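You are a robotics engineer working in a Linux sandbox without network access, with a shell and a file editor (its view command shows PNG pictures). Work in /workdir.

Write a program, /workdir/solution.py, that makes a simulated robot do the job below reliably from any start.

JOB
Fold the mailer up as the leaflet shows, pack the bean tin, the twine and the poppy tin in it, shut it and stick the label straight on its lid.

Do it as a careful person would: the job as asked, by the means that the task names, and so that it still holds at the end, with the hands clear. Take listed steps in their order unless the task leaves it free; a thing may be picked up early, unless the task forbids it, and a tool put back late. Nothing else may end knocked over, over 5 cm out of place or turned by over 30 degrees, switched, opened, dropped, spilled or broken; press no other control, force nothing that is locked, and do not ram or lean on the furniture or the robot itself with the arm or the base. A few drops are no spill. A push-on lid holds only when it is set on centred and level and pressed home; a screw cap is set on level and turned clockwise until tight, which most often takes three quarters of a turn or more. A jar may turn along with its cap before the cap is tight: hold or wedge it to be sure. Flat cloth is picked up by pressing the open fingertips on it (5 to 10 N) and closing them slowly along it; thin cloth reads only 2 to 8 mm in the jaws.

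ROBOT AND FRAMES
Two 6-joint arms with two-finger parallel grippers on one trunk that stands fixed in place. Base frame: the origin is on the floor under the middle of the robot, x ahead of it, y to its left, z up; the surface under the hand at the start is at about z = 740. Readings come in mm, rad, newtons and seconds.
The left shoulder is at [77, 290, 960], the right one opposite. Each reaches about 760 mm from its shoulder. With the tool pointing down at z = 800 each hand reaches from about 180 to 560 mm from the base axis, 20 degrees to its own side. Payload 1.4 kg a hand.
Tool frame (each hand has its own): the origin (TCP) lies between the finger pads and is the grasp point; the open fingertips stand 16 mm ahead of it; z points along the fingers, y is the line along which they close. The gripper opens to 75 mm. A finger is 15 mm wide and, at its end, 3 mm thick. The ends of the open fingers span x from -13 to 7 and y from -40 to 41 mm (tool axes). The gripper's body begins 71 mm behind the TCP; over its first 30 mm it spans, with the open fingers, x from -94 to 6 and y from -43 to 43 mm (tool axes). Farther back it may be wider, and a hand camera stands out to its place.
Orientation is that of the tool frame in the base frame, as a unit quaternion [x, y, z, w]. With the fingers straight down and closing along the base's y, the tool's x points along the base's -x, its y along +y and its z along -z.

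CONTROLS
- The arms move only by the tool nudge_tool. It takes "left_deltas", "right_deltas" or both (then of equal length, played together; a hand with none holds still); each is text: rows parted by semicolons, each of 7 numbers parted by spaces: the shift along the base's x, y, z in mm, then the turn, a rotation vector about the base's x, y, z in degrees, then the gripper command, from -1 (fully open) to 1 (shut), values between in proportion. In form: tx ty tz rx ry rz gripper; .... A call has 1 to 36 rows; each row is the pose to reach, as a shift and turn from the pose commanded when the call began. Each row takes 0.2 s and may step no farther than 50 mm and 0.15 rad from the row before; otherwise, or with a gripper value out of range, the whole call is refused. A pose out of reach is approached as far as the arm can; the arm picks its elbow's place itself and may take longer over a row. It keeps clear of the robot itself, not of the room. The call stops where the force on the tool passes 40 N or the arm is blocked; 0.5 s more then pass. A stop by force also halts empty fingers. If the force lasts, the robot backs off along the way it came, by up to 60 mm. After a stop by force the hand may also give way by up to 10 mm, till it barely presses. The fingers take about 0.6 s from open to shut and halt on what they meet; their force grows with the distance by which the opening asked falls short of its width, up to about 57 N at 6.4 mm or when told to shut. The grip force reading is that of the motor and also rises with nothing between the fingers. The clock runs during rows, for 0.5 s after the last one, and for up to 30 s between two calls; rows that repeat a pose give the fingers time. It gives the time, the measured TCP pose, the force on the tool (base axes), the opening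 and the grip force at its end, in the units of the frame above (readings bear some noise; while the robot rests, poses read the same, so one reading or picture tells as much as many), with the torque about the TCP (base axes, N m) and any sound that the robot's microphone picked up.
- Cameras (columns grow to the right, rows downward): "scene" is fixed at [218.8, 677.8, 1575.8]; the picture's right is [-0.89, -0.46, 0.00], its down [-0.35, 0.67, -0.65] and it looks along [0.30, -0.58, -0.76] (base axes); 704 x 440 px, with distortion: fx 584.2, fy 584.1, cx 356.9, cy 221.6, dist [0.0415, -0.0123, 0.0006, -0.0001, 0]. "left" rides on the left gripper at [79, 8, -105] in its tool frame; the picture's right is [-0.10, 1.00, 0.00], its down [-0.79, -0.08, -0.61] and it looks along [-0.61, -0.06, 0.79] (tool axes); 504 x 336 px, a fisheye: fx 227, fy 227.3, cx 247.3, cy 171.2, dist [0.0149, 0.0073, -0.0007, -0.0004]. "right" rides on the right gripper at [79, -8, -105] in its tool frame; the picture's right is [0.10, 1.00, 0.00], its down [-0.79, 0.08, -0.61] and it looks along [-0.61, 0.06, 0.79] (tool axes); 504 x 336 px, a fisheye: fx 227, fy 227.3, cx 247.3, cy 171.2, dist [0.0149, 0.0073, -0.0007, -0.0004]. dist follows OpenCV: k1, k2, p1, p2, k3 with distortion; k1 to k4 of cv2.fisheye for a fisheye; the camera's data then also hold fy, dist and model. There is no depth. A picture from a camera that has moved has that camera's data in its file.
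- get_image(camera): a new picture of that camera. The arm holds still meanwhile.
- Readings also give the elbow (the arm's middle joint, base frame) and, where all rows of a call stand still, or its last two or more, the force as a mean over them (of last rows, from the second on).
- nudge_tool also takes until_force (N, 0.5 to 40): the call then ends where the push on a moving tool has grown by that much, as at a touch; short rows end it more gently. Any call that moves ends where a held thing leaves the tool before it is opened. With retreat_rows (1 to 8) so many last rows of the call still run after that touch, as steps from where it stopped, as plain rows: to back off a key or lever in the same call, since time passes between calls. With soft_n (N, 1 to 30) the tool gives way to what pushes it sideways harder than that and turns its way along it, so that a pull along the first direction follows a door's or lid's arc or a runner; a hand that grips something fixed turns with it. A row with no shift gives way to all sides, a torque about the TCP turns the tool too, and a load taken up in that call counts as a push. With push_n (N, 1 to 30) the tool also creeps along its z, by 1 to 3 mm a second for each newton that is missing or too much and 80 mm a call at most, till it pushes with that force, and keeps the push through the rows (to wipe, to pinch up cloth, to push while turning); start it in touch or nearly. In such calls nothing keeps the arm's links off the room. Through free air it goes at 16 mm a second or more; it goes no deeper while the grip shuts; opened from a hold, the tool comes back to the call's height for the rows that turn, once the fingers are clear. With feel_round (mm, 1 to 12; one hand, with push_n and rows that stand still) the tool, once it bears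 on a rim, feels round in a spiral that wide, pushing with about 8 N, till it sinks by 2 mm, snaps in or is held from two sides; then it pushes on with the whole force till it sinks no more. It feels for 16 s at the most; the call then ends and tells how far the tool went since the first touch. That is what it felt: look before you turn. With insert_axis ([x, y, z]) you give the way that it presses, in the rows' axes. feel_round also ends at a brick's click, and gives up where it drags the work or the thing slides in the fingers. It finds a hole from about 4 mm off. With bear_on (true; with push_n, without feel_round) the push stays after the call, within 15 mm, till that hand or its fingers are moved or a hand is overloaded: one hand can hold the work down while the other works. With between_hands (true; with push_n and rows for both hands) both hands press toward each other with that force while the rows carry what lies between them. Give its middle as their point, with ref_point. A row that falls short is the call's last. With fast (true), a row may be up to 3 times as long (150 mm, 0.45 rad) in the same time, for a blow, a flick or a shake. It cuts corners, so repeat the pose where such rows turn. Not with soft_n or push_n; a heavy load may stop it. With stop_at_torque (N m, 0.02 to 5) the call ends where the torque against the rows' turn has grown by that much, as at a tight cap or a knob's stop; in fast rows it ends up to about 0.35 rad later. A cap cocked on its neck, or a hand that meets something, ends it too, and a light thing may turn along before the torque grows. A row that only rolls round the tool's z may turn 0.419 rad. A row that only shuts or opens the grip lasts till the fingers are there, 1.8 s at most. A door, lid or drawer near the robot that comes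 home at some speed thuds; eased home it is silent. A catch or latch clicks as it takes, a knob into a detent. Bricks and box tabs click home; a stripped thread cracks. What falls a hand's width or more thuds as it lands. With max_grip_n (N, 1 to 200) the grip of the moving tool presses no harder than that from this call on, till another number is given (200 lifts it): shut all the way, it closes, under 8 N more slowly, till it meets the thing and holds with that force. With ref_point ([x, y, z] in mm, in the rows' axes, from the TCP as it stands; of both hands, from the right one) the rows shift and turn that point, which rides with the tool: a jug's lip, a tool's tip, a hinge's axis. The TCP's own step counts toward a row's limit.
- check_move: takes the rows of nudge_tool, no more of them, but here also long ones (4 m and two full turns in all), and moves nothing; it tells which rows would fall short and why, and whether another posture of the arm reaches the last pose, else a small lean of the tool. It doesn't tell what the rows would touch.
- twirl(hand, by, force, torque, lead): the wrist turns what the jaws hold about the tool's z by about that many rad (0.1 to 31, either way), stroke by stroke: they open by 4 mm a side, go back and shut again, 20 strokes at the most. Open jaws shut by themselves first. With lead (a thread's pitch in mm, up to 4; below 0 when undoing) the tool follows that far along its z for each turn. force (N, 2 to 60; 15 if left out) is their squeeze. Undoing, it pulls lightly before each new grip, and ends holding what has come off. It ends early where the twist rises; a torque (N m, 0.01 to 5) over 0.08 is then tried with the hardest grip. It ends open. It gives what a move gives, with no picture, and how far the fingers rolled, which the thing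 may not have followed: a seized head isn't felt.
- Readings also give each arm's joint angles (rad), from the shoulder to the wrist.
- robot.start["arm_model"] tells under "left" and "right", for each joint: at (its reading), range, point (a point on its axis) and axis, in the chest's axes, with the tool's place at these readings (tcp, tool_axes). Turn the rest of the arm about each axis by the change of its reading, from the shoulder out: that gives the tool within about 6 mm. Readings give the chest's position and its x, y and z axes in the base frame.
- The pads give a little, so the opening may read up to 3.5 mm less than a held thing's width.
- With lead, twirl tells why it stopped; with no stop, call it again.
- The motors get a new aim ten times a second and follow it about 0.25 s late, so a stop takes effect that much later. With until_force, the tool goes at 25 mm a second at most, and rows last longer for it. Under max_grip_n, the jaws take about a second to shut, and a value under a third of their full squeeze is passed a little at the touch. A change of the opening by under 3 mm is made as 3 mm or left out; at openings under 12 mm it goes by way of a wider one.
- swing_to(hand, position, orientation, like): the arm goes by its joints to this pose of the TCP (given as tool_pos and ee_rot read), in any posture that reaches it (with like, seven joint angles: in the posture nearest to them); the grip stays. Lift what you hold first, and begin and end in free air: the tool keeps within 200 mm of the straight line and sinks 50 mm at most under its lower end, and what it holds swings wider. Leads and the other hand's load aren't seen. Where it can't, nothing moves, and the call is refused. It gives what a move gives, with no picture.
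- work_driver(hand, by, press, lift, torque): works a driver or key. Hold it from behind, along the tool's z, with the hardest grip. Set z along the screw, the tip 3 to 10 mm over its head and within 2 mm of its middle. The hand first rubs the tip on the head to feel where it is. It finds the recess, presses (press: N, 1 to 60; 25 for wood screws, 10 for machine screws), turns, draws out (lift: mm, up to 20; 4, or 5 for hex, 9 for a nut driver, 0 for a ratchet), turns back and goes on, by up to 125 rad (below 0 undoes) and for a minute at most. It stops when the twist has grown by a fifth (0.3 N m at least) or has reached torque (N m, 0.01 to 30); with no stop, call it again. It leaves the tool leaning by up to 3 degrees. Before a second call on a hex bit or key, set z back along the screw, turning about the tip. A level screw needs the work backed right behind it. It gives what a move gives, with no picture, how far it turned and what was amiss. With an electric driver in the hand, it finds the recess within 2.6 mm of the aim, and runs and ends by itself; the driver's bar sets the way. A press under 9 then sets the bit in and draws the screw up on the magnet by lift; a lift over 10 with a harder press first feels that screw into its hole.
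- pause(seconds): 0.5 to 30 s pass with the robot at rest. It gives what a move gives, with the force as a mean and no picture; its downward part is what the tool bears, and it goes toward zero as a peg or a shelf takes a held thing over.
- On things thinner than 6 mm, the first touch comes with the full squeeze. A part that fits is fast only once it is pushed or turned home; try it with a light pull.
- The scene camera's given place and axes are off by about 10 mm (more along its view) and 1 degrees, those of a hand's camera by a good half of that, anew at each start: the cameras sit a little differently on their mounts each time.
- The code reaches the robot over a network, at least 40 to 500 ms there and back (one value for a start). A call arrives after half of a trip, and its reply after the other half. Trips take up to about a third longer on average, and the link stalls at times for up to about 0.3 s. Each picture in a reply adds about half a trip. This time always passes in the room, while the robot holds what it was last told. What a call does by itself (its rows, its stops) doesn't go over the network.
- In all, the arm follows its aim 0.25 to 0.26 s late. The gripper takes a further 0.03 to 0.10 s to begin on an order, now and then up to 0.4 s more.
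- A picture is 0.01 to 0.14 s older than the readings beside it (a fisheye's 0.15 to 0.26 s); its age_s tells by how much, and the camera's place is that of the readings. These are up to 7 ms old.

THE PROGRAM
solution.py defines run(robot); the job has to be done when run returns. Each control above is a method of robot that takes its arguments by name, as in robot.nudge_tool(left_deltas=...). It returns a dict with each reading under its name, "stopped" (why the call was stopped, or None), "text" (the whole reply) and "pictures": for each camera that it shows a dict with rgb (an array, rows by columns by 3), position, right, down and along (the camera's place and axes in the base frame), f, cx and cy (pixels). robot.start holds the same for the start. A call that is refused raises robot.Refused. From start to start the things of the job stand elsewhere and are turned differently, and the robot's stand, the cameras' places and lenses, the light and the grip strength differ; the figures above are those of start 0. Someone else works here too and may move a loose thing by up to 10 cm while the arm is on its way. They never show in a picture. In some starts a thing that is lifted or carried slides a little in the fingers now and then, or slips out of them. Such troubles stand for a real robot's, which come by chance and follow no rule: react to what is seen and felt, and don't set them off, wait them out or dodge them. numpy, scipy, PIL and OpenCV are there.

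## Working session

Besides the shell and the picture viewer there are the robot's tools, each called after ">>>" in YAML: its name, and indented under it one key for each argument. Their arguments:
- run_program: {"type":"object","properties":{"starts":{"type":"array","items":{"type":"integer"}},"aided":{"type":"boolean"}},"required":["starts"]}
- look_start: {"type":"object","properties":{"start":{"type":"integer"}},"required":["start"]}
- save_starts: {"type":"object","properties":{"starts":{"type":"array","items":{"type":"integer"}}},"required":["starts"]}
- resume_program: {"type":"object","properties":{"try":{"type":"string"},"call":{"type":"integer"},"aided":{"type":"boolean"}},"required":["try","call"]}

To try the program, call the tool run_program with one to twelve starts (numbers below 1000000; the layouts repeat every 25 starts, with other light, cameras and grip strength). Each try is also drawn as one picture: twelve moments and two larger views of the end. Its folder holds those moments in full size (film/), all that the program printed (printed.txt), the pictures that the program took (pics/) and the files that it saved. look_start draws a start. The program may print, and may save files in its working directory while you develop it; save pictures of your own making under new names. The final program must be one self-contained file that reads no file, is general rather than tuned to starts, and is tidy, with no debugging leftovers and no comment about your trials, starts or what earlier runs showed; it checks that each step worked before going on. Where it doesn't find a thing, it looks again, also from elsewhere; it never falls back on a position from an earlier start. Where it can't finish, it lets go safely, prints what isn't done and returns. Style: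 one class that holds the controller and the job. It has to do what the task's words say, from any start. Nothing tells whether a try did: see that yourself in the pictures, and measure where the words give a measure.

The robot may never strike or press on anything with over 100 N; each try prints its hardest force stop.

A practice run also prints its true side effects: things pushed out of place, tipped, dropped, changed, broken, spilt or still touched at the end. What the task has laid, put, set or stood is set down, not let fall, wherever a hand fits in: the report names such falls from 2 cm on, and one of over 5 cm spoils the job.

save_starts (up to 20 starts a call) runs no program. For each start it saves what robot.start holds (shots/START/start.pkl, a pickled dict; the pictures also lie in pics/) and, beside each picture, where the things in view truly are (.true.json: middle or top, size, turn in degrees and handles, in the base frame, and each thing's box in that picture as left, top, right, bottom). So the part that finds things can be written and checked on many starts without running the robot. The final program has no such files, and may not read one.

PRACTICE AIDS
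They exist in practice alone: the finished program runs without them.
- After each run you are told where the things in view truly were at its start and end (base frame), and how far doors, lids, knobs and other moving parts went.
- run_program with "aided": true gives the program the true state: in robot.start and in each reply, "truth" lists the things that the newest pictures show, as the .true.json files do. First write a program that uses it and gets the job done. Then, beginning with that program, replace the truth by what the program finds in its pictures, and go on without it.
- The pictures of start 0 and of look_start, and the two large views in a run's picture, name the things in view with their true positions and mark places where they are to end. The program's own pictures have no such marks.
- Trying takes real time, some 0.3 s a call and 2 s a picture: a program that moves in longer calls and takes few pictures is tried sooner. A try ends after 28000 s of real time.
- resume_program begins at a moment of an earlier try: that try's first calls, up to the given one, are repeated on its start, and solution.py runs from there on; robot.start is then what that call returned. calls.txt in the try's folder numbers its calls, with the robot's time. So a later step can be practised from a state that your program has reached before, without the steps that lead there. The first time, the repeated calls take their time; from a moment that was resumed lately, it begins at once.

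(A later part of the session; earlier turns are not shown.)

```bash
cd /workdir/src; cat p7_pack.py; wc -l p*.py
```

```text
    # ------------------------------------------------------------ packing

    def in_mailer(self, name):
        origin, axes = self.site('left')
        return bool(np.all(np.abs(axes.T @ (self.things[name].place - origin))[:2] < (WALL_X, WALL_Y)))

    def put_in(self, name):
        """Set a thing down in its place in the mailer; if it is lost on the way, find where it lies."""
        hand, (pitch, turn, gap, path) = 'right', PACKING[name]
        beside, first, last = (-55, 210, 120), np.array(path[0]), np.array(path[-1])

        def past_the_rim():
            return not self.holding() or np.linalg.norm(self.where(hand) - first) < 11

        def enter(attempt):
            if attempt:
                self.move(hand, step((-25, first[1], 115), pace=15))
            self.fly(hand, beside, turn)
            if self.holding():
                self.look('left')
            if self.holding():
                self.fly(hand, (-25, first[1], 115), turn)
                self.move(hand, step((*first[:2], 95), pace=12), step(first, pace=8), wait(2))

        self.pick(name, [pitch])
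        self.rise(hand, 110)
        self.until(f'the {name} does not go into the mailer', past_the_rim, enter)
        if self.holding():
            self.move(hand, *(step(at, pace=5) for at in path[1:]), step(push=(0, 0, -2), rows=3))
        arrived, over_it = self.holding(), np.all(np.abs(self.where(hand)[:2]) < (WALL_X, WALL_Y))
        self.carried = None
        if over_it:
            self.move(hand, step(gap=gap, rows=4), step(push=NO_PUSH), step(self.where(hand) - 40 * turn[:, 2], pace=8),
                      step(last - 135 * turn[:, 2], pace=20), max_grip_n=200)
            self.fly(hand, beside, turn)
            self.things[name] = Record(place=self.waypoint(hand, last)['tip'], yaw=0)
        if not arrived and not self.search(name, 6 if over_it else 14) and not over_it:
            raise RuntimeError(f'the {name} is lost')

    def pack(self):
        for name in GOODS:
            self.until(f'the {name} is not in the mailer', lambda: self.in_mailer(name), lambda _: self.put_in(name), 5)

    # ------------------------------------------------------------ wings, tuck flap and lid

    def on_lid(self, name, **angles):
        """Turn and shift of a part of the lid, with the other creases as they stand."""
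        return panel(name, **{'back': self.angle('back'), 'lid': self.angle('lid'), **angles})

    def fold_wing(self, hand):
        """Sweep the wing round with one finger, then pinch it flat on the lid."""
        def against(angle, radius, gap, push, off):
            turn, shift = self.on_lid('wing', wing=angle)
            lean = [np.interp(angle, [25, 110], ends) for ends in ((5, 0), (60, 72), (-85, -90))]
            return step(turn @ [LID_X + 56, 87.2 + radius, -off] + shift, lean, gap=gap, finger=-gap / 2, push=push * turn[:, 2])

        turn, shift = self.on_lid('lid')
        flat, beside, lean = turn @ [190, 50, 3] + shift, ((0, 250, 160), (10, 40, -75)), (5, 60, -85)
        self.fly(hand, *beside, FULL_GAP)
        self.fly(hand, (90, 185, 130), lean, finger=-37.5)
        self.move(hand, against(0, 48, FULL_GAP, 0, 25), *(one for values in WING_SWEEP for one in (against(*values), wait(3))))
        self.move(hand, step(flat, gap=15, push=NO_PUSH, rows=4), step(gap=0, rows=4), max_grip_n=20)
        self.move(hand, step(flat - [12, 0, 0], gap=60, rows=4), step(flat + [-15, 60, 0], pace=12),
                  step(flat + [-15, 130, 20], lean, pace=20), step(*beside, pace=30), max_grip_n=200)
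        self.fly(hand, *HIGH_VIEW)
        self.expect({hand + ' wing': 93})

    def fold_wings(self):
        def act(hand):
            self.hold_front_wall(OTHER[hand], -35)
            self.fold_wing(hand)
            self.release_front_wall({hand + ' wing': (0, 110), 'lid': (-15, 25)})

        self.look('right')
        for hand in ('right', 'left'):
            self.until(f'the {hand} wing is not in', lambda: self.angle(hand + ' wing') > 76, lambda _: act(hand))

    def fold_tuck(self, hand='left'):
        """Pinch the flap from above and turn it down toward the robot."""
        def gripping(angle, out=0, press=4):
            lid = np.interp(angle, [65, 102], [self.angle('lid'), -14])
            turn = pitched(self.angle('back') + lid + angle - 90) @ leaning((0, 35, -90))
            flap, shift = self.on_lid('tuck', lid=lid, tuck=angle)
            return step(flap @ [TUCK_X + 30, 15, 0] + shift - out * turn[:, 2], turn, push=-press * UP,
                        twist=np.cross(-0.03 * flap[:, 0], -press * UP))

        start = max(0, self.angle('tuck'))
        self.fly(hand, (-20, 220, 290), (10, 45, -85), 45)
        self.move(hand, {**gripping(start, 70, 0), 'pace': 25}, gripping(start, 0, 0), step(gap=0, rows=5), max_grip_n=20)
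        self.move(hand, *(one for angle in (start, 20, 45, 70, 90, 102) if angle >= start for one in (gripping(angle), wait(3))))
        self.move(hand, wait(5), gripping(80, 0, 3), gripping(65, 0, 2), gripping(58, 0, 0), step(gap=45, rows=3),
                  {**gripping(58, 80, 0), 'pace': 20}, max_grip_n=200)
        self.expect({'tuck': 54})
        self.look(hand, HIGH_VIEW, {'tuck': (0, 90), 'lid': (-15, 25)})

    def swing_lid_shut(self, hand='left', y=-14):
        """With one finger behind the lid and one on the flap, steer the flap inside the front wall; then press the lid home."""
        def tool(pitch):
            return pitched(pitch) @ leaning((0, 25, -90))

        def straddling(lid, tuck, radius, gap, pitch, on_flap, on_lid=0, off=1.5):
            (flap, shift), cover = self.on_lid('tuck', lid=lid, tuck=tuck), self.on_lid('lid', lid=lid)[0]
            return step(flap @ [TUCK_X + radius, y, -off] + shift, tool(pitch), gap=gap, finger=-gap / 2,
                        push=on_flap * (flap[:, 2] if tuck > 90 else -cover[:, 0]) + on_lid * cover[:, 2])

        def pressing(lid, radius, gap, pitch, push):
            cover, shift = self.on_lid('lid', lid=lid)
            return step(cover @ [LID_X + radius, y, -1.5] + shift, tool(pitch), gap=gap, finger=gap / 2, push=push * cover[:, 2], rows=3)

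        lid, tuck = self.angle('lid'), self.angle('tuck')
        pitch = max(12, 0.55 * lid)
        self.fly(hand, (-30, 120, 280), (10, 35, -85), 64)
        self.move(hand, {**straddling(lid, tuck, 42, 64, pitch + 3, 0, off=45), 'pace': 25}, straddling(lid, tuck, 42, 64, pitch, 0, off=8))
        self.arms[hand].extra, first, lid = np.zeros(3), lid, min(lid + 4, 42)
        for values in ((first, tuck + 8, 42, 64, pitch, 1), (lid, max(90, tuck), 42, 62, pitch, 1.8), (lid, 106, 44, 54, pitch, 2.2),
                       (lid, 118, 46, 44, pitch, 2, 0.7), (lid, 135, 46, 33, pitch, 1, 0.5), (lid, 135, 46, 33, pitch, 1, 0.5),
                       (lid + 4, 114, 44, 44, pitch + 2, 1.5, 0.7), *(one for one in LID_SWING if one[0] > lid + 8)):
            self.insist(hand, straddling(*values))
        for values in LID_PRESS:
            self.move(hand, pressing(*values), wait(3))
        self.move(hand, wait(10), *(pressing(angle, 90, FULL_GAP, 3, 0) for angle in (90, 80, 55)))
        self.rise(hand, 200)
        self.expect({'lid': 90, 'tuck': 90, 'left wing': 90, 'right wing': 90})
        self.look(hand, HIGH_VIEW, {'lid': (10, 92), 'tuck': (50, 110)})

    def shut(self):
        self.fly('right', (-70, 270, 170), (10, 20, -75))
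        self.look('left')
        self.until('the tuck flap is not folded', lambda: self.angle('tuck') > 42, lambda _: self.fold_tuck())
        self.until('the lid does not stay shut', lambda: self.angle('lid') > 75, lambda _: self.swing_lid_shut(), 5)

   304 p1_math.py
   321 p2_vision.py
   276 p3_control.py
    54 p3a_tables.py
   215 p4_see.py
   171 p5_goods.py
   424 p6_fold.py
   131 p7_pack.py
   152 p8_label.py
    52 p9_end.py
    10 pr.py
  2110 total
```

```bash
cd /workdir/src; cat p3a_tables.py p3_control.py
```

```text
# ---------------------------------------------------------------- paths of the fingertips

# What the right hand passes low over, beside the blank.
HAND_ROOM = [(-140, 0), (-140, -185), (-65, -185), (-65, -292), (65, -292), (65, -200), (420, -175), (420, 0)]
# Gripping a flat panel between its edge and its face: (the hand's tilt, where the load bears, gap).
PRISE_STEPS = (-3.3, 0, 75), (-2.6, 10, 70), (-2.1, 15, 65), (-1.6, 20, 61), (-1, 20, 57), (-0.3, 20, 53)
# Back wall: (angle, distance behind the card, lean), then (angle, radius, distance, lean, push, drag to the crease).
BACK_SWEEP = ((20, 27, (30, 65, 0)), (40, 25, (25, 68, 10)), (60, 20, (15, 68, 15)), (80, 16, (10, 62, 10)),
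              (100, 13, (8, 50, 0)), (120, 7, (0, 35, 0)))
BACK_PRESS = ((130, 170, 7, (-5, 25, 0), 1, 1), (135, 120, 6, (-6, 22, 0), 1.4, 1.4), (136, 80, 6, (-6, 22, 0), 2.2, 2.2),
              (138, 58, 5, (-6, 22, 0), 3, 2), (152, 58, 4, (-3, 18, 0), 5), (165, 58, 3, (0, 12, 0), 7),
              (172, 58, 2, (0, 12, 0), 10))
BACK_RELEASE = ((165, 58, 3, (0, 12, 0), 2), (138, 70, 8, (-6, 22, 0), 0), (120, 130, 10, (-8, 35, 0), 0),
                (100, 200, 16, (5, 50, 0), 0), (80, 230, 25, (10, 55, 0), 0))
# Ears: (angle, distance behind the card, lean).
EAR_SWEEP = {'front': ((0, 6, (20, 15, -90)), (30, 9, (20, 30, -90)), (60, 11, (12, 40, -85)), (90, 10, (8, 42, -80)),
                       (120, 9, (6, 42, -80)), (145, 8, (5, 38, -80)), (160, 8, (5, 30, -80))),
             'back': ((0, 10, (0, 45, 10)), (30, 8, (0, 47, 25)), (60, 7, (10, 45, 35)), (90, 6, (20, 45, 40)),
                      (120, 4, (25, 48, 40)), (145, 5, (30, 45, 40)), (167, 5, (35, 42, 40)))}
# Side walls: (outer, top and inner crease, radius on the inner wall, lean, gap, push, drag).
ROLL_X = -12
ROLL_PATH = ((65, 5, 28, 15, 55, 30, 0.5, 0), (88, 8, 30, 15, 55, 60, 1, 0), (90, 20, 32, 15, 55, 70, 4),
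             (90, 40, 34, 15, 55, 70, 5), (90, 60, 36, 17, 55, 70, 5), (90, 78, 40, 23, 48, 65, 4),
             (90, 84, 55, 31, 32, 48, 3), (90, 88, 70, 39, 14, 33, 2), (90, 88, 82, 45, 5, 26, 1))
RIDGE_LEAN = 15, 20, -50
# A strip that is bent already: (outer crease, radius on the outer wall, lean, gap, push).
STRADDLE_PATH = ((60, 55, 52, 75, 1), (75, 52, 45, 75, 1.5), (90, 48, 35, 75, 2), (90, 42, 20, 60, 2), (90, 36, 10, 45, 1.5),
                 (90, 32, 5, 26, 1))
ROLLED = {'outer': 89.7, 'top': 82, 'inner': 98, 'front_ear': 89.6, 'back_ear': 89.6}

# Goods: the hand's pitch and axes, the gap that frees the thing, and the way down into the mailer.
PACKING = {'bean tin': (16, pitched(20) @ yawed(-90) @ leaning((16, 0, 0)), 55, ((12, 32, 57), (23, 32, 26), (27, 32, 14))),
           'twine': (15, leaning((15, 0, 0)), 64, ((-18, 28, 55), (-31, 28, 30), (-30, 28, 4), (-19, 28, 4))),
           'poppy tin': (20, leaning((20, 0, 0)), 57, ((-13, -42, 55), (-10, -42, 15), (-9, -42, 3)))}
# Wings: (angle, radius, gap, push, distance behind the card).
WING_SWEEP = ((0, 50, 75, 1.5, 6), (25, 50, 75, 1.5, 6), (50, 50, 75, 1.5, 5), (75, 50, 75, 1.5, 3),
              (100, 48, 75, 1.5, 3), (120, 46, 70, 1.5, 3), (140, 44, 50, 1, 2))
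# Lid between the fingers: (lid, tuck flap, radius on the flap, gap, tool pitch, push on the flap, push on the lid).
LID_SWING = ((36, 112, 43, 44, 20, 2, 1.6), (45, 113, 42, 44, 25, 2.2, 2), (53, 114, 42, 44, 29, 2.3, 2.2),
             (60, 114, 41, 44, 33, 2.3, 2.2), (66, 112, 39, 44, 36, 2.2, 2.2))
# Lid under the back finger: (lid, radius, gap, tool pitch, push).
LID_PRESS = ((70, 84, 60, 20, 2.2), (73, 86, 75, 8, 2.2), (80, 88, 75, 5, 2.2), (88, 90, 75, 3, 3),
             (90, 90, 75, 3, 6), (90, 90, 75, 3, 12))
# Label: the corner's way up and toward the label's middle.
PEEL = ((10, 1), (20, 4), (32, 9), (45, 15), (60, 22), (80, 30), (110, 40))
CORNER = np.array([14 - LABEL_LENGTH / 2, LABEL_WIDTH / 2 - 11, 0])
LID_HEIGHT = 75


def label_arc(angle, corner):
    """The held corner of a label that slopes at this angle, with its far edge in place on the lid."""
    return np.array([46 - 77 * np.cos(np.radians(angle)), CORNER[1] * corner, LID_HEIGHT + 2 + 77 * np.sin(np.radians(angle))])


# ---------------------------------------------------------------- the controller and the job

def step(at=None, lean=None, **more):
    """A waypoint in the mailer's frame, with y outward on the moving hand's side; see MailerJob.waypoint."""
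    return dict(at=at, lean=lean, **more)


def wait(rows):
    return step(rows=rows)


# Stances (fingertips, lean) from which a hand's camera sees the mailer.
LOW_VIEW = (-15, 175, 170), (8, 8, -75)
HIGH_VIEW = (-30, 205, 235), (8, 28, -75)
FRONT_VIEW = (-70, 150, 235), (15, 15, -40)
LABEL_VIEW = (25, 65, 185), (0, 33, -90)
# Places of the fingertips that leave the scene camera's view free.
ASIDE = {'left': np.array([235, 50, 985.]), 'right': np.array([240, -500, 985.])}
UNKNOWNS = {'left': np.arange(42), 'right': np.arange(42, 84), 'scene': np.arange(84, 90)}


class MailerJob:
    def __init__(self, robot):
        self.robot = robot
        self.reading = robot.start
        self.random = np.random.default_rng(1)
        self.casts = {}
        self.clicks = 0
        self.reviving = False
        self.sights = []
        self.guess = np.zeros(90)
        self.guess_size = np.r_[ERROR_SIZES, ERROR_SIZES, [15] * 3, [0.025] * 3]
        self.calibration = self.guess.copy()
        self.state = flat_state(0, 0, 0)
        self.locked = {}
        self.holder = self.carried = None
        self.things = {}
        self.arms = {}
        for hand in HANDS:
            self.arms[hand] = Record(lag=FRICTION_LAG, bias=FRICTION_BIAS, trails=[], lean=(0, 0, 0), gap=FULL_GAP,
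                                     astray=True, extra=np.zeros(3))
            self.take_over(hand)

    # ------------------------------------------------------------ readings

    def read_pose(self, hand):
        return (np.array(self.reading[hand + '_tool_pos'], float),
                Rotation.from_quat(self.reading[hand + '_ee_rot']).as_matrix())

    def read_joints(self, hand):
        """The joint angles, and for each the way it last moved (it trails its command)."""
        joints = inverse(hand, *self.read_pose(hand))[0]
        return joints, np.tanh((inverse(hand, *self.arms[hand].sent)[0] - joints) / 0.008)

    def errors(self, hand):
        return self.calibration[UNKNOWNS[hand]]

    def pose(self, hand):
        """Where the fingertips are, and the tool's axes."""
        return true_pose(hand, self.errors(hand), *self.read_joints(hand))

    def opening(self, hand):
        return self.reading[hand + '_opening']

    def take_over(self, hand):
        """Go on from where the arm stands."""
        arm = self.arms[hand]
        arm.sent = self.read_pose(hand)
        arm.joints, arm.motion, arm.load = self.read_joints(hand)[0], np.zeros(6), np.zeros(6)
        arm.goal = self.pose(hand)

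    def anchor(self, hand, turned=False):
        """Make the place where the fingertips have come to rest their goal."""
        arm = self.arms[hand]
        tip, turn = self.pose(hand)
        arm.goal = tip, turn if turned else arm.goal[1]
        arm.joints = self.solve(hand, *arm.goal, arm.motion)

    # ------------------------------------------------------------ moving

    def solve(self, hand, tip, turn, motion):
        """Joint readings at which the fingertips really have this pose."""
        turn = within_reach(hand, tip, turn)
        aim, aim_turn = tip - turn @ TIP, turn
        for _ in range(3):
            got, got_turn = true_pose(hand, self.errors(hand), inverse(hand, aim, aim_turn)[0], motion)
            aim, aim_turn = aim + (tip - turn @ TIP) - (got - got_turn @ TIP), turn @ got_turn.T @ aim_turn
        tip = aim + aim_turn @ TIP
        turn = within_reach(hand, tip, aim_turn)
        joints, margin = inverse(hand, tip - turn @ TIP, turn)
        if margin < -0.3:
            raise RuntimeError(f'the {hand} hand cannot reach {np.round(tip)}')
        return joints

    def play(self, hand, plan, **options):
        """Run through (joints, gap, load), commanding ahead by the joints' friction and by their give under the load."""
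        arm, rows = self.arms[hand], []
        for joints, gap, load in plan:
            arm.motion = np.clip(arm.motion + (joints - arm.joints) / 0.002, -1, 1)
            arm.joints, arm.gap, arm.load = joints, gap, load
            ahead = joints + arm.bias + arm.motion * arm.lag + tip_jacobian(hand, joints) @ load / STIFFNESS
            pose = clear_of_trunk(*forward(hand, np.clip(ahead, JOINT_LOW + 0.01, JOINT_HIGH - 0.01)))
            rows.append((*pose, 1 - 2 * gap / FULL_GAP))
        for _ in range(12):
            if not rows:
                return True
            rows = short_rows(arm.sent, rows)
            batch, rows = rows[:36], rows[36:]
            deltas = ';'.join(' '.join(f'{value:.2f}' for value in (
                *(place - arm.sent[0]), *np.degrees(rotvec(turn @ arm.sent[1].T)), grip)) for place, turn, grip in batch)
            self.reading = self.robot.nudge_tool(**{hand + '_deltas': deltas}, **options)
            stopped, text = self.reading['stopped'], self.reading['text']
            self.clicks += text.count('click')
            poses, arm.sent = [arm.sent, *batch], batch[-1][:2]
            slipped = re.search(r'row (\d+).*left the tool', text)
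            short = re.search(r'out of reach.*?row (\d+).*?short by ([\d.]+) mm', text)
            if stopped:
                arm.sent, arm.astray = self.read_pose(hand), True
                self.press_again(OTHER[hand])
                if not slipped:
                    break
                rows = batch[int(slipped[1]) - 1:] + rows
            elif short:
                row, arm.astray = int(short[1]), True
                arm.sent = short_of(*poses[row - 1:row + 1], float(short[2]))
                rows = batch[row:] + rows
        sent = arm.sent
        self.take_over(hand)
        arm.sent = sent
        return False

    def press_again(self, hand):
        """A stop of either hand makes both go slack."""
        arm = self.arms[hand]
        arm.sent, arm.astray = self.read_pose(hand), True
        if arm.load.any() and not self.reviving:
            self.reviving = True
            self.play(hand, [(arm.joints, arm.gap, arm.load * share) for share in (0.5, 1)])
            self.reviving = False

    def glide(self, hand, *waypoints, **options):
        """Straight lines through waypoints in the room.

        Each may give: tip, turn, gap, load (force and torque to press with), pace (mm a row) and least rows.
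        """
        arm, plan = self.arms[hand], []
        pose, gap, load, joints, motion = arm.goal, arm.gap, arm.load, arm.joints, arm.motion
        for point in waypoints:
            goal = np.array(point.get('tip', pose[0]), float), point.get('turn', pose[1])
            gap, new_load = point.get('gap', gap), np.r_[point.get('load', load), 0, 0, 0][:6]
            count = max(int(strides(pose, goal, point.get('pace', 10), 0.1)) + 1, point.get('rows', 1))
            for k, part in enumerate(between(pose, goal, count), 1):
                before, joints = joints, self.solve(hand, *part, motion)
                motion = np.clip(motion + (joints - before) / 0.002, -1, 1)
                plan.append((joints, gap, load + (new_load - load) * k / count))
            pose, load = goal, new_load
        arm.goal = pose
        return self.play(hand, plan, **options)

    def sweep(self, hand, joints, gap=None):
        """Through free air, evenly in all joints."""
        arm = self.arms[hand]
        poses = [forward(hand, part) for part in np.linspace(arm.joints, joints, 11)]
        count = int(10 * max(strides(a, b, 40, 0.12) for a, b in zip(poses, poses[1:]))) + 1
        arm.goal = true_pose(hand, self.errors(hand), joints, np.zeros(6))
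        return self.play(hand, [(part, arm.gap if gap is None else gap, np.zeros(6))
                                for part in [*np.linspace(arm.joints, joints, count + 1)[1:], joints]])

    def swing(self, hand, place, turn):
        """Let the robot itself plan the way; this also makes its commanded pose known."""
        like = np.insert(inverse(hand, place, turn)[0], 2, 0)
        self.reading = self.robot.swing_to(hand=hand, position=place.tolist(), like=like.tolist(),
                                           orientation=Rotation.from_matrix(turn).as_quat().tolist())
        self.take_over(hand)
        if not self.reading['stopped']:
            self.arms[hand].sent = place, turn
        self.arms[hand].astray = False

    def travel(self, hand, tip, turn, gap=None):
        if self.arms[hand].astray:
            place, turn = self.read_pose(hand)
            self.swing(hand, place + (25 if place[2] < 940 else -25) * UP, turn)
        return self.sweep(hand, self.solve(hand, np.asarray(tip, float), turn, np.zeros(6)), gap)

    def slide(self, hand, end, turn, press):
        """Draw what the fingertips are on along the table, pushing harder for as long as they lag."""
        way, push = unit(end - self.arms[hand].goal[0]), 0.35 * press
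        self.glide(hand, dict(load=-press * UP, rows=3))
        for _ in range(4):
            self.glide(hand, dict(load=push * way - press * UP), dict(tip=end, turn=turn, pace=12), {})
            lag = (end - self.pose(hand)[0]) @ way
            if lag < 6:
                break
            push += min(2, 0.07 * lag)
        self.anchor(hand)

    def park(self, hand):
        self.travel(hand, [270, 430 * SIDE[hand], 985], leaning((0, 0, 0)))

    def go_aside(self, hand):
        self.travel(hand, ASIDE[hand], yawed(heading(ASIDE[hand] - shoulder(hand))) @ leaning((0, 0, 0)))

    # ------------------------------------------------------------ moving about the mailer

    def site(self, hand):
        """Origin and axes of the mailer's frame; for the right hand it is mirrored."""
        return np.r_[self.state[:2], TABLE + CARD / 2], yawed(self.state[5]) * [1, SIDE[hand], 1]

    def waypoint(self, hand, at=None, lean=None, push=None, twist=NO_PUSH, finger=0, **more):
        """A step as a waypoint in the room.

        `at` is where the middle of the fingertips is to be, or with `finger`, the point
        that far along the closing line; `push` and `twist` are what the hand presses with.
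        """
        arm, side = self.arms[hand], SIDE[hand]
        origin, axes = self.site(hand)
        if lean is not None:
            arm.lean = lean
        more['turn'] = axes @ leaning(arm.lean) * [1, side, 1]
        if at is not None:
            more['tip'] = origin + axes @ at - more['turn'][:, 1] * side * finger
        if push is not None:
            more['load'] = np.r_[axes @ push, side * axes @ twist]
        return more

    def move(self, hand, *steps, **options):
        return self.glide(hand, *(self.waypoint(hand, **one) for one in steps), **options)

    def fly(self, hand, at, lean, gap=None, finger=0):
        point = self.waypoint(hand, at, lean, finger=finger)
        return self.travel(hand, point['tip'], point['turn'], gap)

    def insist(self, hand, one):
        """A step with the extra push (4 N at most) that the lag in the steps before has asked for."""
        arm = self.arms[hand]
        point = self.waypoint(hand, **one)
        point['load'] = point['load'] + np.r_[arm.extra, 0, 0, 0]
        self.glide(hand, point, {})
        slopes = tip_jacobian(hand, arm.joints)[:, :3]
        give = 1000 * slopes.T @ (slopes / STIFFNESS[:, None]) + 1.5 * np.eye(3)
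        lag = arm.goal[0] - self.pose(hand)[0]
        extra = arm.extra + 0.7 * np.linalg.solve(give, unit(lag) * max(0, np.linalg.norm(lag) - 2))
        arm.extra = unit(extra) * min(4, np.linalg.norm(extra))

    def where(self, hand):
        """The fingertips in the mailer's frame."""
        origin, axes = self.site(hand)
        return axes.T @ (self.pose(hand)[0] - origin)

    def rise(self, hand, height):
        """Stop pressing and go up, drawing back as far as the arm's reach demands."""
        tip, turn = self.arms[hand].goal
        top, back = np.r_[tip[:2], max(tip[2], TABLE + height)], level(heading(shoulder(hand) - tip))
        top = max((top + back * k for k in range(0, 130, 10)), key=lambda place: min(0, reach_margin(hand, place, turn)))
        self.glide(hand, dict(load=NO_PUSH), dict(tip=top, pace=25))

    def bear_down(self, hand, force):
        """Press down and stay so; friction in the joints may trip the force stop, then press less."""
        for less in (0, 3, 6):
            if self.move(hand, step(push=(0, 0, less - force), rows=3)):
                return

    def hold_down(self, hand, at, lean, force, gap, height):
        self.fly(hand, (*at, height), lean, gap)
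        self.move(hand, step((*at, 12), pace=20), step((*at, 3), pace=4))
        self.bear_down(hand, force)

    def until(self, what, done, act, tries=3):
        """Act till `done` holds."""
        for attempt in range(tries):
            if done():
                return
            act(attempt)
        if not done():
            raise RuntimeError(what)
```

```bash
cd /workdir/src; cat show.sh; ./show.sh 094_start5 'MARK shut' 230 | grep -v spot | head -120
```

```text
#!/bin/bash
# show.sh RUN [from-pattern] [width]
for d in /workdir/runs/$1*; do echo == $(basename $d); sed 's/np.float64//g; s/array//g; s/\. / /g; s/\.\]/]/g; s/\[ */[/g; s/  */ /g' $d/dbg.txt | awk -v pat="${2:-.}" '$0~pat{p=1} p' | cut -c1-${3:-160}; done
== 094_start5
```

```bash
cd /workdir; ls runs/094_start5 runs/094_start5/st | head -60; grep -n MARK runs/094_start5/dbg.txt; cat src/hooks.py
```

```text
runs/094_start5:
calls.txt
dbg.txt
film
film.png
log.pkl
pics
printed.txt
solution.py
st

runs/094_start5/st:
10.pkl
100.pkl
101.pkl
102.pkl
103.pkl
104.pkl
105.pkl
106.pkl
107.pkl
108.pkl
109.pkl
11.pkl
110.pkl
111.pkl
112.pkl
113.pkl
114.pkl
115.pkl
116.pkl
117.pkl
118.pkl
119.pkl
12.pkl
120.pkl
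121.pkl
122.pkl
123.pkl
124.pkl
125.pkl
126.pkl
127.pkl
128.pkl
129.pkl
13.pkl
130.pkl
131.pkl
132.pkl
133.pkl
134.pkl
135.pkl
136.pkl
137.pkl
138.pkl
139.pkl
14.pkl
140.pkl
141.pkl
142.pkl
30:MARK prepare call 196 real 316
68:MARK break_creases call 336 real 580
75:MARK raise_front_wall call 355 real 626
86:MARK raise_back_wall call 375 real 687
107:MARK fold_ears call 437 real 974
123:MARK roll_right_wall call 470 real 1161
144:MARK roll_left_wall call 521 real 1361
156:MARK pack call 569 real 1467
171:MARK fold_wings call 615 real 1652


# ================================================================ DEV ONLY
import pickle, glob, os, time, threading, _thread, traceback
np.set_printoptions(precision=1, suppress=True, linewidth=200)
def dbg(*a):
    with open('dbg.txt', 'a') as f: print(*a, file=f)
def watchdog(sec):
    def stop():
        _thread.interrupt_main(); time.sleep(30); os._exit(1)
    t = threading.Timer(sec, stop); t.daemon = True; t.start()
TRUE = {'front wall': 'front', 'back wall': 'back', 'lid': 'lid', 'tuck flap': 'tuck'}
for _h in HANDS:
    TRUE.update({f'{_h} {a}': f'{_h} {b}' for a, b in (('front ear', 'front_ear'), ('back ear', 'back_ear'), ('lid wing', 'wing'), ('outer wall', 'outer'), ('wall top', 'top'), ('inner wall', 'inner'))})
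def short(k): return k.replace('left ', 'L').replace('right ', 'R').replace('front_ear', 'fe').replace('back_ear', 'be')
class Spy:
    def __init__(s, robot, n): s.robot = robot; s.n = n; s.Refused = robot.Refused; s.start = robot.start; s.job = None; s.pics = 0
    def __getattr__(s, k):
        f = getattr(s.robot, k)
        def g(**kw):
            s.n += 1; r = f(**kw); s.job.note(r); s.pics += k == 'get_image'
            ex = [l for l in r['text'].split('\n') if not l.startswith(('time', 'left_', 'right_', 'chest', 'left joints', 'right joints', 'stops so', 'picture', 'truth'))]
            if k != 'get_image' and (ex or r['stopped']): dbg('   >>', s.n, str(ex)[:260])
            return r
        return g
class Dev(MailerJob):
    verbose = True; holder = carried = None; locked = {}; reviving = False; detail = (); quiet = ('prise', 'slide', 'pick', 'clear_away', 'hover'); correct = False
    def __init__(s, robot):
        s.truth = {}; s.fresh = {}; s.said = {}; s.gauge = None; s.views = []; s.looks = []; s.note(robot.start)
        super().__init__(Spy(robot, 0)); s.robot.job = s
    def __getstate__(s): return {k: v for k, v in s.__dict__.items() if k not in ('robot', 'views', 'looks', 'reading')}
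    def keep(s, name=None):
        s.calls = s.robot.n; os.makedirs('st', exist_ok=True); pickle.dump(s.__getstate__(), open(f'st/{name or s.calls}.pkl', 'wb'))
    def mark(s, name): s.keep(name); dbg('MARK', name, 'call', s.robot.n, 'real %.0f' % (time.time() - T0))
    def note(s, r):
        T = {t['name']: t for t in r.get('truth', [])}; s.truth.update(T); s.fresh = {TRUE[k[7:]]: t['now'] for k, t in T.items() if k[7:] in TRUE}
        m = T.get('mailer')
        if m:
            B = yawed(m['yaw'] + 90)
            for w, kids in (('back', ('lid', 'left back ear', 'right back ear')), ('front', ('left front ear', 'right front ear'))):
                for k in kids:
                    t = T.get('mailer ' + k)
                    if t and w not in s.fresh and m['tilt'] < 3:
                        if k == 'lid': v = B.T @ (np.array(t['pivot']) - m['centre']) - [61.3, 0, 0]
                        else: v = B.T @ t['axis']; v = v * np.sign(v[2] + 1e-6) * [1 if w == 'back' else -1, 1, 1]
                        if v[2] > 0.1: s.fresh[w] = np.degrees(np.arctan2(v[2], v[0]))
            s.fresh.update(x=m['centre'][0], y=m['centre'][1], yaw=wrapped(m['yaw'] + 90), tilt=m['tilt'])
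            if s.gauge is not None:
                p = s.mine(m['centre']); s.fresh.update(x=p[0], y=p[1], yaw=s.fresh['yaw'] + s.gauge[2])
        t, m = T.get('label'), T.get('mailer lid')
        if m and getattr(s, 'labelling', 0): s.lid = m
        if t and hasattr(s, 'lid'):
            m = s.lid; yaw = heading(m['axis']) + 90; v = yawed(yaw).T @ (np.array(t['centre']) - m['centre'])
            s.fresh.update(lx=v[0], ly=v[1], lz=t['centre'][2], lyaw=wrapped(t['yaw'] + 90 - yaw), ltilt=t['tilt'])
            if 'label feeder' in T: s.fresh.update(fx=T['label feeder']['centre'][0], fy=T['label feeder']['centre'][1])
    def label_on_lid(s):
        f = super().label_on_lid(); dbg(s.robot.n, 'LABEL seen', f and (np.round(f.place[:2], 1), round(f.yaw, 1)), 'true', [round(s.fresh.get(k, 99), 1) for k in ('lx', 'ly', 'lyaw', 'lid')], s.state[[0, 1, 5]]); return f
    def stick_label(s):
        s.labelling = 1; super().stick_label()
    def mine(s, p): return yawed(s.gauge[2]) @ (np.array(p, float) - s.gauge[0]) + s.gauge[1] if s.gauge is not None else np.array(p, float)
    def changes(s):
        a = {k: round(v) for k, v in s.fresh.items() if abs(v - s.said.get(k, 0)) > 1.6}; s.said.update(a)
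        return ' '.join('%s=%d' % (short(k), v) for k, v in a.items())
    def play(s, hand, plan, **o):
        ok = super().play(hand, plan, **o); s.keep(); tag = [f.name for f in traceback.extract_stack() if f.name not in ('play', 'glide', 'move', 'sweep', 'travel', 'fly', '<lambda>', '<genexpr>', 'insist', 'play2')][-1]
        if s.verbose and tag not in ('calibrate_hand', 'go_aside') + s.quiet:
            c = s.changes(); axes = s.site(hand)[1]; e = axes.T @ (s.pose(hand)[0] - s.arms[hand].goal[0])
            if c or tag in s.detail or not (tag in ('look', 'rise') or np.linalg.norm(e) < 7):
                dbg(s.robot.n, tag, hand[0], np.round(s.where(hand)), 'err', np.round(e), 'op %.0f' % s.opening(hand), *(['F', np.round(axes.T @ s.reading[hand + '_force'])] if np.abs(s.arms[hand].load[:3]).max() > 6 else []), *(['tilt %.1f gf %.0f' % (np.degrees(np.arcsin(s.pose(hand)[1][2, 1])), s.reading[hand + '_grip_force'])] if tag == 'prise' else []), c)
        if s.fresh.get('tilt', 0) > 50: raise RuntimeError('tipped')
        return ok
    def see(s, camera):
        v = super().see(camera); v.index = s.robot.pics - 1
        s.views.append(dict({k: getattr(v, k) for k in ('camera', 'lens', 'eye', 'axes', 'doubt', 'arms', 'given', 'index')}, cast=s.casts[camera], call=s.robot.n, fresh=dict(s.fresh), state=s.state.copy(),
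                            things={k: (s.mine(t['centre']), t['yaw'] + (s.gauge[2] if s.gauge else 0), t['tilt']) for k, t in s.truth.items() if k in (*GOODS, 'label')}))
        s.keep(); return v
    def learn(s, view):
        ok = super().learn(view)
        if not ok: dbg('  learn failed', s.robot.n, view.camera)
        return ok
    def calibrate(s, counts):
        v = super().calibrate(counts); m = s.truth.get('mailer')
        dbg('calibrated', {c: '%.1f' % np.mean([np.sum(s.misfit(k, s.calibration) ** 2) / 6 for k in s.sights if k.camera == c] or [0]) for c in UNKNOWNS}, s.state[[0, 1, 5]], m and (m['centre'], m['yaw'] + 90))
        for h in HANDS: dbg('   ', h, 'lag', s.arms[h].lag * 1e3, 'bias', s.arms[h].bias * 1e3, 'foot', s.errors(h)[30:33], 'cam', s.errors(h)[6:9])
        if m:
            a = np.array(s.truth['mailer left inner wall']['pivot']) - s.truth['mailer right inner wall']['pivot'] if all(f'mailer {h} inner wall' in s.truth for h in HANDS) else level(m['yaw'] + 180)
            yaw = heading(a) - 90; yaw = yaw if abs(wrapped(yaw - m['yaw'] - 90)) < 0.7 else m['yaw'] + 90
            s.gauge = np.r_[m['centre'][:2], 0], np.r_[s.state[:2], 0], wrapped(s.state[5] - yaw)
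        return v
    def survey_table(s, view): super().survey_table(view); dbg(s.table)
    def spot(s, view, name):
        f = super().spot(view, name); t = s.truth.get(name)
        dbg(s.robot.n, 'spot', name, view.camera, f and (f.place[:2], round(f.yaw), round(f.miss, 1)), 'err', f and t and ((f.place - s.mine(t['centre']))[:2], round(wrapped(f.yaw - t['yaw'] - (90 if name == 'label' else 0), 180)))); return f
    def estimate(s, views, unsure):
        fit = super().estimate(views, unsure); s.last = Record(found=fit.found, share=fit.share, spread=fit.spread)
        s.looks.append(dict(views=[v.index for v in views], unsure=unsure, locked=dict(s.locked), prior=s.state.copy(), fit=fit.state.copy(), fresh=dict(s.fresh))); return fit
    def look(s, hand, stance=HIGH_VIEW, unsure=None):
        try: super().look(hand, stance, unsure)
        except RuntimeError as e:
            dbg('LOOK FAILED', e)
            if not (s.correct and s.fresh): raise
        true = {}
        for v in s.views[-3:]: true.update(v['fresh'])
        bad = {k: s.angle(k) - v for k, v in true.items() if k in SLOT and abs(s.angle(k) - v) > (1.4 if k in ('x', 'y', 'yaw') else 2.5 if k in (unsure or ()) or k in ('front', 'back') else 6)}
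        dbg(s.robot.n, 'LOOK', hand[0], '%d %.2f' % (s.last.found, s.last.share), ' '.join('%s=%.0f' % (short(k), s.angle(k)) for k in unsure or ()), '| off:', ' '.join('%s%+.0f' % (short(k), v) for k, v in bad.items()), '|', s.changes())
        if s.correct and true.get('tilt', 0) < 4: s.expect({k: true[k] for k, v in bad.items() if abs(v) > 4})
        s.keep()
    def carry_out(s, name, stage):
        ok = super().carry_out(name, stage)
        if ok: s.mark(stage.__name__)
        s.save(); return ok
    def withdraw(s): dbg('SETBACK', traceback.format_exc().strip().split('\n')[-1], [f.name for f in traceback.extract_tb(__import__('sys').exc_info()[2])]); super().withdraw()
    def stages(s):
        L = super().stages(); names = [f.__name__ for _, f in L]
        return [a for a in L[names.index(s.first) if s.first else 0:names.index(s.final) + 1 if s.final else None]]
    def save(s): pickle.dump((s.views, s.looks), open('log.pkl', 'wb'))
def begin(robot, state=None):
    global T0; T0 = time.time()
    if state is None: return Dev(robot)
    D = [pickle.load(open(glob.glob('/workdir/runs/%s*/st/%s.pkl' % tuple(one.split('/')))[0], 'rb')) for one in state.split('|')]
    d = Dev.__new__(Dev); d.__dict__.update(min(D, key=lambda k: sum(min(np.linalg.norm(k['arms'][h].sent[0] - robot.start[h + '_tool_pos']), np.linalg.norm(forward(h, k['arms'][h].joints)[0] - robot.start[h + '_tool_pos'])) for h in HANDS)))
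    d.views = []; d.looks = []; d.robot = Spy(robot, d.calls); d.robot.job = d; d.reading = robot.start; return d
def go(robot, state=None, first=None, final=None, limit=2400, extra=None, until=None):
    if until: limit = until - time.time()
    if until and limit < 420: return
    watchdog(limit); d = begin(robot, state); d.first = first; d.final = final
    try: extra(d) if extra else d.work()
    except BaseException: dbg(traceback.format_exc()); print(traceback.format_exc()[-600:])
    dbg('END', d.robot.n, 'real %.0f' % (time.time() - T0)); d.save()
```

```bash
cd /workdir/src; ./show.sh 094_start5 'MARK fold_wings' 200 | grep -v spot | head -70;  ./show.sh 094_start6 'MARK fold_wings' 200 | grep -v spot | head -50
```

```text
== 094_start5
MARK fold_wings call 615 real 1652
620 LOOK l 568 0.88 | off: | 
622 fold_tuck l [63 16 216] err [-1 1 -7] op 3 tuck=3
624 fold_tuck l [64 13 195] err [2 -2 5] op 3 tuck=94 lid=2 x=390 y=-34 tilt=8
625 fold_tuck l [-14 59 258] err [0 -2 13] op 45 tuck=52 tilt=0
629 LOOK l 527 0.85 tuck=53 lid=3 | off: | 
632 swing_lid_shut l [52 -12 217] err [-0 2 -2] op 64 tuck=64 lid=5
633 swing_lid_shut l [35 -11 198] err [-2 3 3] op 61 tuck=87 lid=10
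634 swing_lid_shut l [35 -12 188] err [1 2 6] op 54 tuck=103
635 swing_lid_shut l [34 -11 181] err [2 3 9] op 44 tuck=115 lid=8
636 swing_lid_shut l [37 -15 164] err [2 -1 4] op 33 tuck=139 lid=6
637 swing_lid_shut l [37 -15 161] err [2 -1 1] op 33 tuck=142
638 swing_lid_shut l [20 -14 157] err [-5 -0 -15] op 44 tuck=134 lid=8 yaw=-3 tilt=2
639 swing_lid_shut l [-6 -10 144] err [5 4 2] op 44 lid=20 x=374 y=-31 tilt=0
640 swing_lid_shut l [-13 -11 137] err [6 3 7] op 44 lid=27
641 swing_lid_shut l [-19 -13 125] err [6 1 9] op 44 tuck=136 lid=35
642 swing_lid_shut l [-25 -15 107] err [3 -1 2] op 44 lid=48
643 swing_lid_shut l [-32 -15 98] err [0 -1 1] op 44 lid=58
644 swing_lid_shut l [-36 -17 99] err [8 -3 6] op 59 tuck=120 lid=55
645 swing_lid_shut l [-47 -16 100] err [10 -2 5] op 75 tuck=99 lid=58 x=371
646 swing_lid_shut l [-52 -17 91] err [9 -3 4] op 75 lid=71 tuck=82
647 swing_lid_shut l [-55 -17 81] err [11 -3 5] op 75 lid=82 tuck=73
648 swing_lid_shut l [-55 -17 77] err [10 -3 3] op 75 lid=86 tuck=64 front=91
649 swing_lid_shut l [-57 -16 75] err [9 -2 1] op 75 F [1 1 16] tuck=58
650 swing_lid_shut l [-48 -17 125] err [0 -3 1] op 75 tuck=72 lid=56
651 rise l [-43 -20 205] err [4 -6 6] op 75 lid=54
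655 LOOK l 471 0.89 lid=57 tuck=70 | off: lid+3 | 
658 swing_lid_shut l [-43 -14 124] err [-2 -0 -3] op 64 tuck=85
659 swing_lid_shut l [-23 -12 149] err [-0 2 -3] op 61 lid=48 x=377 y=-33
660 swing_lid_shut l [-19 -12 136] err [-0 2 -4] op 54 lid=54 x=386
661 swing_lid_shut l [-18 -14 128] err [-2 0 -4] op 44 tuck=87 lid=57 x=394
662 swing_lid_shut l [-7 -14 125] err [0 -0 -0] op 33 x=408 y=-35 yaw=-1
664 swing_lid_shut l [-18 -13 129] err [3 1 1] op 44 tuck=79
665 swing_lid_shut l [-24 -12 111] err [1 2 -5] op 44 lid=66
666 swing_lid_shut l [-28 -8 100] err [1 6 -5] op 44 lid=72
667 swing_lid_shut l [-29 -9 95] err [3 5 -1] op 44 lid=74
668 swing_lid_shut l [-48 -12 88] err [-4 2 -6] op 60 lid=79 x=403
670 swing_lid_shut l [-58 -11 85] err [3 3 -2] op 75 tuck=72 lid=84
671 swing_lid_shut l [-59 -12 80] err [6 2 3] op 75 tuck=60 lid=86
672 swing_lid_shut l [-59 -12 78] err [6 2 5] op 75 tuck=52
673 swing_lid_shut l [-60 -11 76] err [5 3 3] op 75 F [0 2 19] tuck=45
674 swing_lid_shut l [-45 -17 126] err [3 -3 1] op 75 tuck=63 lid=62
675 rise l [-43 -19 204] err [5 -5 6] op 75 lid=55
679 LOOK l 455 0.89 lid=58 tuck=60 | off: tuck-3 lid+3 | 
682 swing_lid_shut l [-47 -14 128] err [0 -0 -3] op 64 tuck=77 lid=57
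683 swing_lid_shut l [-24 -12 146] err [-0 2 -6] op 61 tuck=80 lid=51 x=413
684 swing_lid_shut l [-18 -13 138] err [2 1 -2] op 54 tuck=83 lid=55 x=421
685 swing_lid_shut l [-17 -14 128] err [-1 0 -3] op 44 lid=58 x=428
686 swing_lid_shut l [-9 -14 126] err [-1 -0 0] op 33 tuck=85 x=440 y=-37
688 swing_lid_shut l [-21 -12 129] err [1 2 1] op 44 tuck=79
689 swing_lid_shut l [-27 -13 112] err [-2 1 -4] op 44 lid=67 x=447
690 swing_lid_shut l [-34 -11 97] err [-5 3 -8] op 44 lid=71 x=449
691 swing_lid_shut l [-32 -11 94] err [-0 3 -2] op 44 x=451
692 swing_lid_shut l [-56 -7 82] err [-11 7 -12] op 60 lid=63 x=458 y=-39 yaw=1
693 swing_lid_shut l [-67 -7 85] err [-10 7 -10] op 75 tuck=82 lid=59 x=460
694 swing_lid_shut l [-70 -7 78] err [-8 7 -9] op 75 
695 swing_lid_shut l [-73 -5 66] err [-8 9 -10] op 75 lid=57
696 swing_lid_shut l [-82 3 50] err [-17 17 -23] op 75 
697 swing_lid_shut l [-95 16 32] err [-30 30 -41] op 75 F [-0 -0 4] 
698 swing_lid_shut l [-49 -17 124] err [-1 -3 -0] op 75 tuck=80 lid=37 x=467 y=-43
699 rise l [-44 -21 205] err [4 -7 7] op 75 tuck=77 lid=44
703 LOOK l 496 0.90 lid=46 tuck=77 | off: | 
706 swing_lid_shut l [-30 -11 139] err [-3 3 -6] op 64 tuck=85 lid=48 x=470
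707 swing_lid_shut l [-19 -13 146] err [2 1 -3] op 61 x=475
708 swing_lid_shut l [-16 -14 138] err [2 0 -0] op 54 lid=52 x=484
709 swing_lid_shut l [-15 -14 129] err [-1 -0 -1] op 44 lid=55 x=490 yaw=3
710 swing_lid_shut l [-7 -16 125] err [-1 -2 1] op 33 tuck=88 lid=58 x=501
712 swing_lid_shut l [-19 -12 125] err [1 2 -2] op 44 tuck=79
713 swing_lid_shut l [-26 -9 110] err [-2 5 -6] op 44 lid=66
== 094_start6
MARK fold_wings call 568 real 1480
573 LOOK l 542 0.87 | off: x-2 y+2 | 
575 fold_tuck l [66 16 217] err [2 1 -6] op 2 tuck=0
577 fold_tuck l [63 12 191] err [1 -3 1] op 2 tuck=94 lid=3 back=90 yaw=-2 tilt=9
578 fold_tuck l [-15 61 256] err [1 0 12] op 45 tuck=52 lid=1 y=-36 tilt=0
582 LOOK l 519 0.81 tuck=57 lid=2 | off: tuck+6 y+1 | 
585 swing_lid_shut l [54 -12 218] err [-0 2 0] op 64 tuck=59 lid=6
586 swing_lid_shut l [40 -11 200] err [-0 3 4] op 61 tuck=83 lid=9
587 swing_lid_shut l [39 -11 192] err [2 3 9] op 54 tuck=97
588 swing_lid_shut l [35 -12 181] err [1 2 8] op 44 tuck=116
589 swing_lid_shut l [39 -17 161] err [1 -3 -1] op 33 tuck=141 lid=6
591 swing_lid_shut l [25 -12 161] err [-3 2 -13] op 44 tuck=132 tilt=2
592 swing_lid_shut l [-1 -12 149] err [10 2 6] op 44 lid=20 x=377 y=-34 tilt=0
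593 swing_lid_shut l [-7 -17 146] err [11 -3 16] op 44 tuck=135 Rtop=85 Rinner=95 x=369 y=-38
594 swing_lid_shut l [-26 -17 126] err [-1 -3 10] op 44 tuck=132 lid=38 Rwing=88 Rinner=93
595 swing_lid_shut l [-34 -19 99] err [-5 -5 -6] op 44 lid=57
596 swing_lid_shut l [-36 -18 92] err [-4 -4 -5] op 44 lid=64
597 swing_lid_shut l [-38 -18 97] err [6 -4 4] op 60 tuck=115 lid=58 x=371
598 swing_lid_shut l [-47 -17 99] err [10 -3 3] op 75 tuck=93 lid=61 x=369
599 swing_lid_shut l [-51 -18 91] err [10 -4 4] op 75 tuck=79 lid=70
600 swing_lid_shut l [-54 -18 81] err [11 -4 4] op 75 lid=82 tuck=73
601 swing_lid_shut l [-55 -17 76] err [11 -3 3] op 75 lid=86 tuck=62 front=91
602 swing_lid_shut l [-56 -16 74] err [9 -2 1] op 75 F [-0 3 14] tuck=58
603 swing_lid_shut l [-48 -18 126] err [-1 -4 1] op 75 tuck=71 lid=55
608 LOOK l 452 0.85 lid=58 tuck=69 | off: lid+3 | 
611 swing_lid_shut l [-44 -16 124] err [-2 -2 -2] op 64 tuck=83
612 swing_lid_shut l [-23 -13 150] err [0 1 -2] op 61 lid=49 x=374
613 swing_lid_shut l [-18 -12 135] err [2 2 -6] op 54 lid=56 x=387
614 swing_lid_shut l [-17 -13 128] err [-1 1 -3] op 44 lid=59 x=393
615 swing_lid_shut l [-8 -16 127] err [-0 -2 1] op 33 x=406 y=-41 yaw=0
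617 swing_lid_shut l [-19 -12 131] err [2 2 3] op 44 tuck=78 lid=56
618 swing_lid_shut l [-28 -15 111] err [-4 -1 -5] op 44 lid=67 x=411
619 swing_lid_shut l [-30 -11 99] err [-1 3 -6] op 44 lid=72 x=414
621 swing_lid_shut l [-56 -10 82] err [-12 4 -11] op 60 lid=64 x=420
622 swing_lid_shut l [-68 -9 85] err [-11 5 -10] op 75 tuck=81 lid=60 x=423
623 swing_lid_shut l [-71 -9 79] err [-10 5 -9] op 75 
624 swing_lid_shut l [-74 -7 65] err [-9 7 -12] op 75 lid=58
625 swing_lid_shut l [-81 1 52] err [-15 15 -22] op 75 
626 swing_lid_shut l [-93 16 33] err [-28 30 -40] op 75 F [-1 2 3] 
627 swing_lid_shut l [-51 -18 126] err [-3 -4 1] op 75 lid=36 x=429 y=-43 yaw=2
628 rise l [-45 -20 206] err [2 -6 7] op 75 tuck=76 lid=40
636 LOOK l 644 0.87 lid=41 tuck=78 | off: | 
639 swing_lid_shut l [-25 -15 147] err [-5 -1 -5] op 64 tuck=86 lid=44
640 swing_lid_shut l [-24 -15 143] err [-3 -1 -4] op 61 tuck=88 x=432
641 swing_lid_shut l [-15 -14 135] err [2 -0 -2] op 54 tuck=90 lid=49 x=445 y=-41
642 swing_lid_shut l [-13 -15 128] err [1 -1 -0] op 44 lid=53 x=453
643 swing_lid_shut l [-3 -16 126] err [3 -2 3] op 33 lid=57 x=464
645 swing_lid_shut l [-15 -8 125] err [5 6 -1] op 44 tuck=78
646 swing_lid_shut l [-25 -6 109] err [-0 8 -7] op 44 lid=66
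```

```bash
cd /workdir/src; for s in 0 10; do ./show.sh 094_start$s/ 'MARK fold_wings' 200 | grep -v spot | head -60; done
```

```text
== calls.txt
== dbg.txt
== film
== film.png
== log.pkl
== pics
== printed.txt
== solution.py
== st
== calls.txt
== dbg.txt
== film
== film.png
== log.pkl
== pics
== printed.txt
== solution.py
== stsed: can't read /workdir/runs/094_start0/calls.txt/dbg.txt: Not a directory
sed: can't read /workdir/runs/094_start0/dbg.txt/dbg.txt: Not a directory
sed: can't read /workdir/runs/094_start0/film/dbg.txt: No such file or directory
sed: can't read /workdir/runs/094_start0/film.png/dbg.txt: Not a directory
sed: can't read /workdir/runs/094_start0/log.pkl/dbg.txt: Not a directory
sed: can't read /workdir/runs/094_start0/pics/dbg.txt: No such file or directory
sed: can't read /workdir/runs/094_start0/printed.txt/dbg.txt: Not a directory
sed: can't read /workdir/runs/094_start0/solution.py/dbg.txt: Not a directory
sed: can't read /workdir/runs/094_start0/st/dbg.txt: No such file or directory
sed: can't read /workdir/runs/094_start10/calls.txt/dbg.txt: Not a directory
sed: can't read /workdir/runs/094_start10/dbg.txt/dbg.txt: Not a directory
sed: can't read /workdir/runs/094_start10/film/dbg.txt: No such file or directory
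sed: can't read /workdir/runs/094_start10/film.png/dbg.txt: Not a directory
sed: can't read /workdir/runs/094_start10/log.pkl/dbg.txt: Not a directory
sed: can't read /workdir/runs/094_start10/pics/dbg.txt: No such file or directory
sed: can't read /workdir/runs/094_start10/printed.txt/dbg.txt: Not a directory
sed: can't read /workdir/runs/094_start10/solution.py/dbg.txt: Not a directory
sed: can't read /workdir/runs/094_start10/st/dbg.txt: No such file or directory
```

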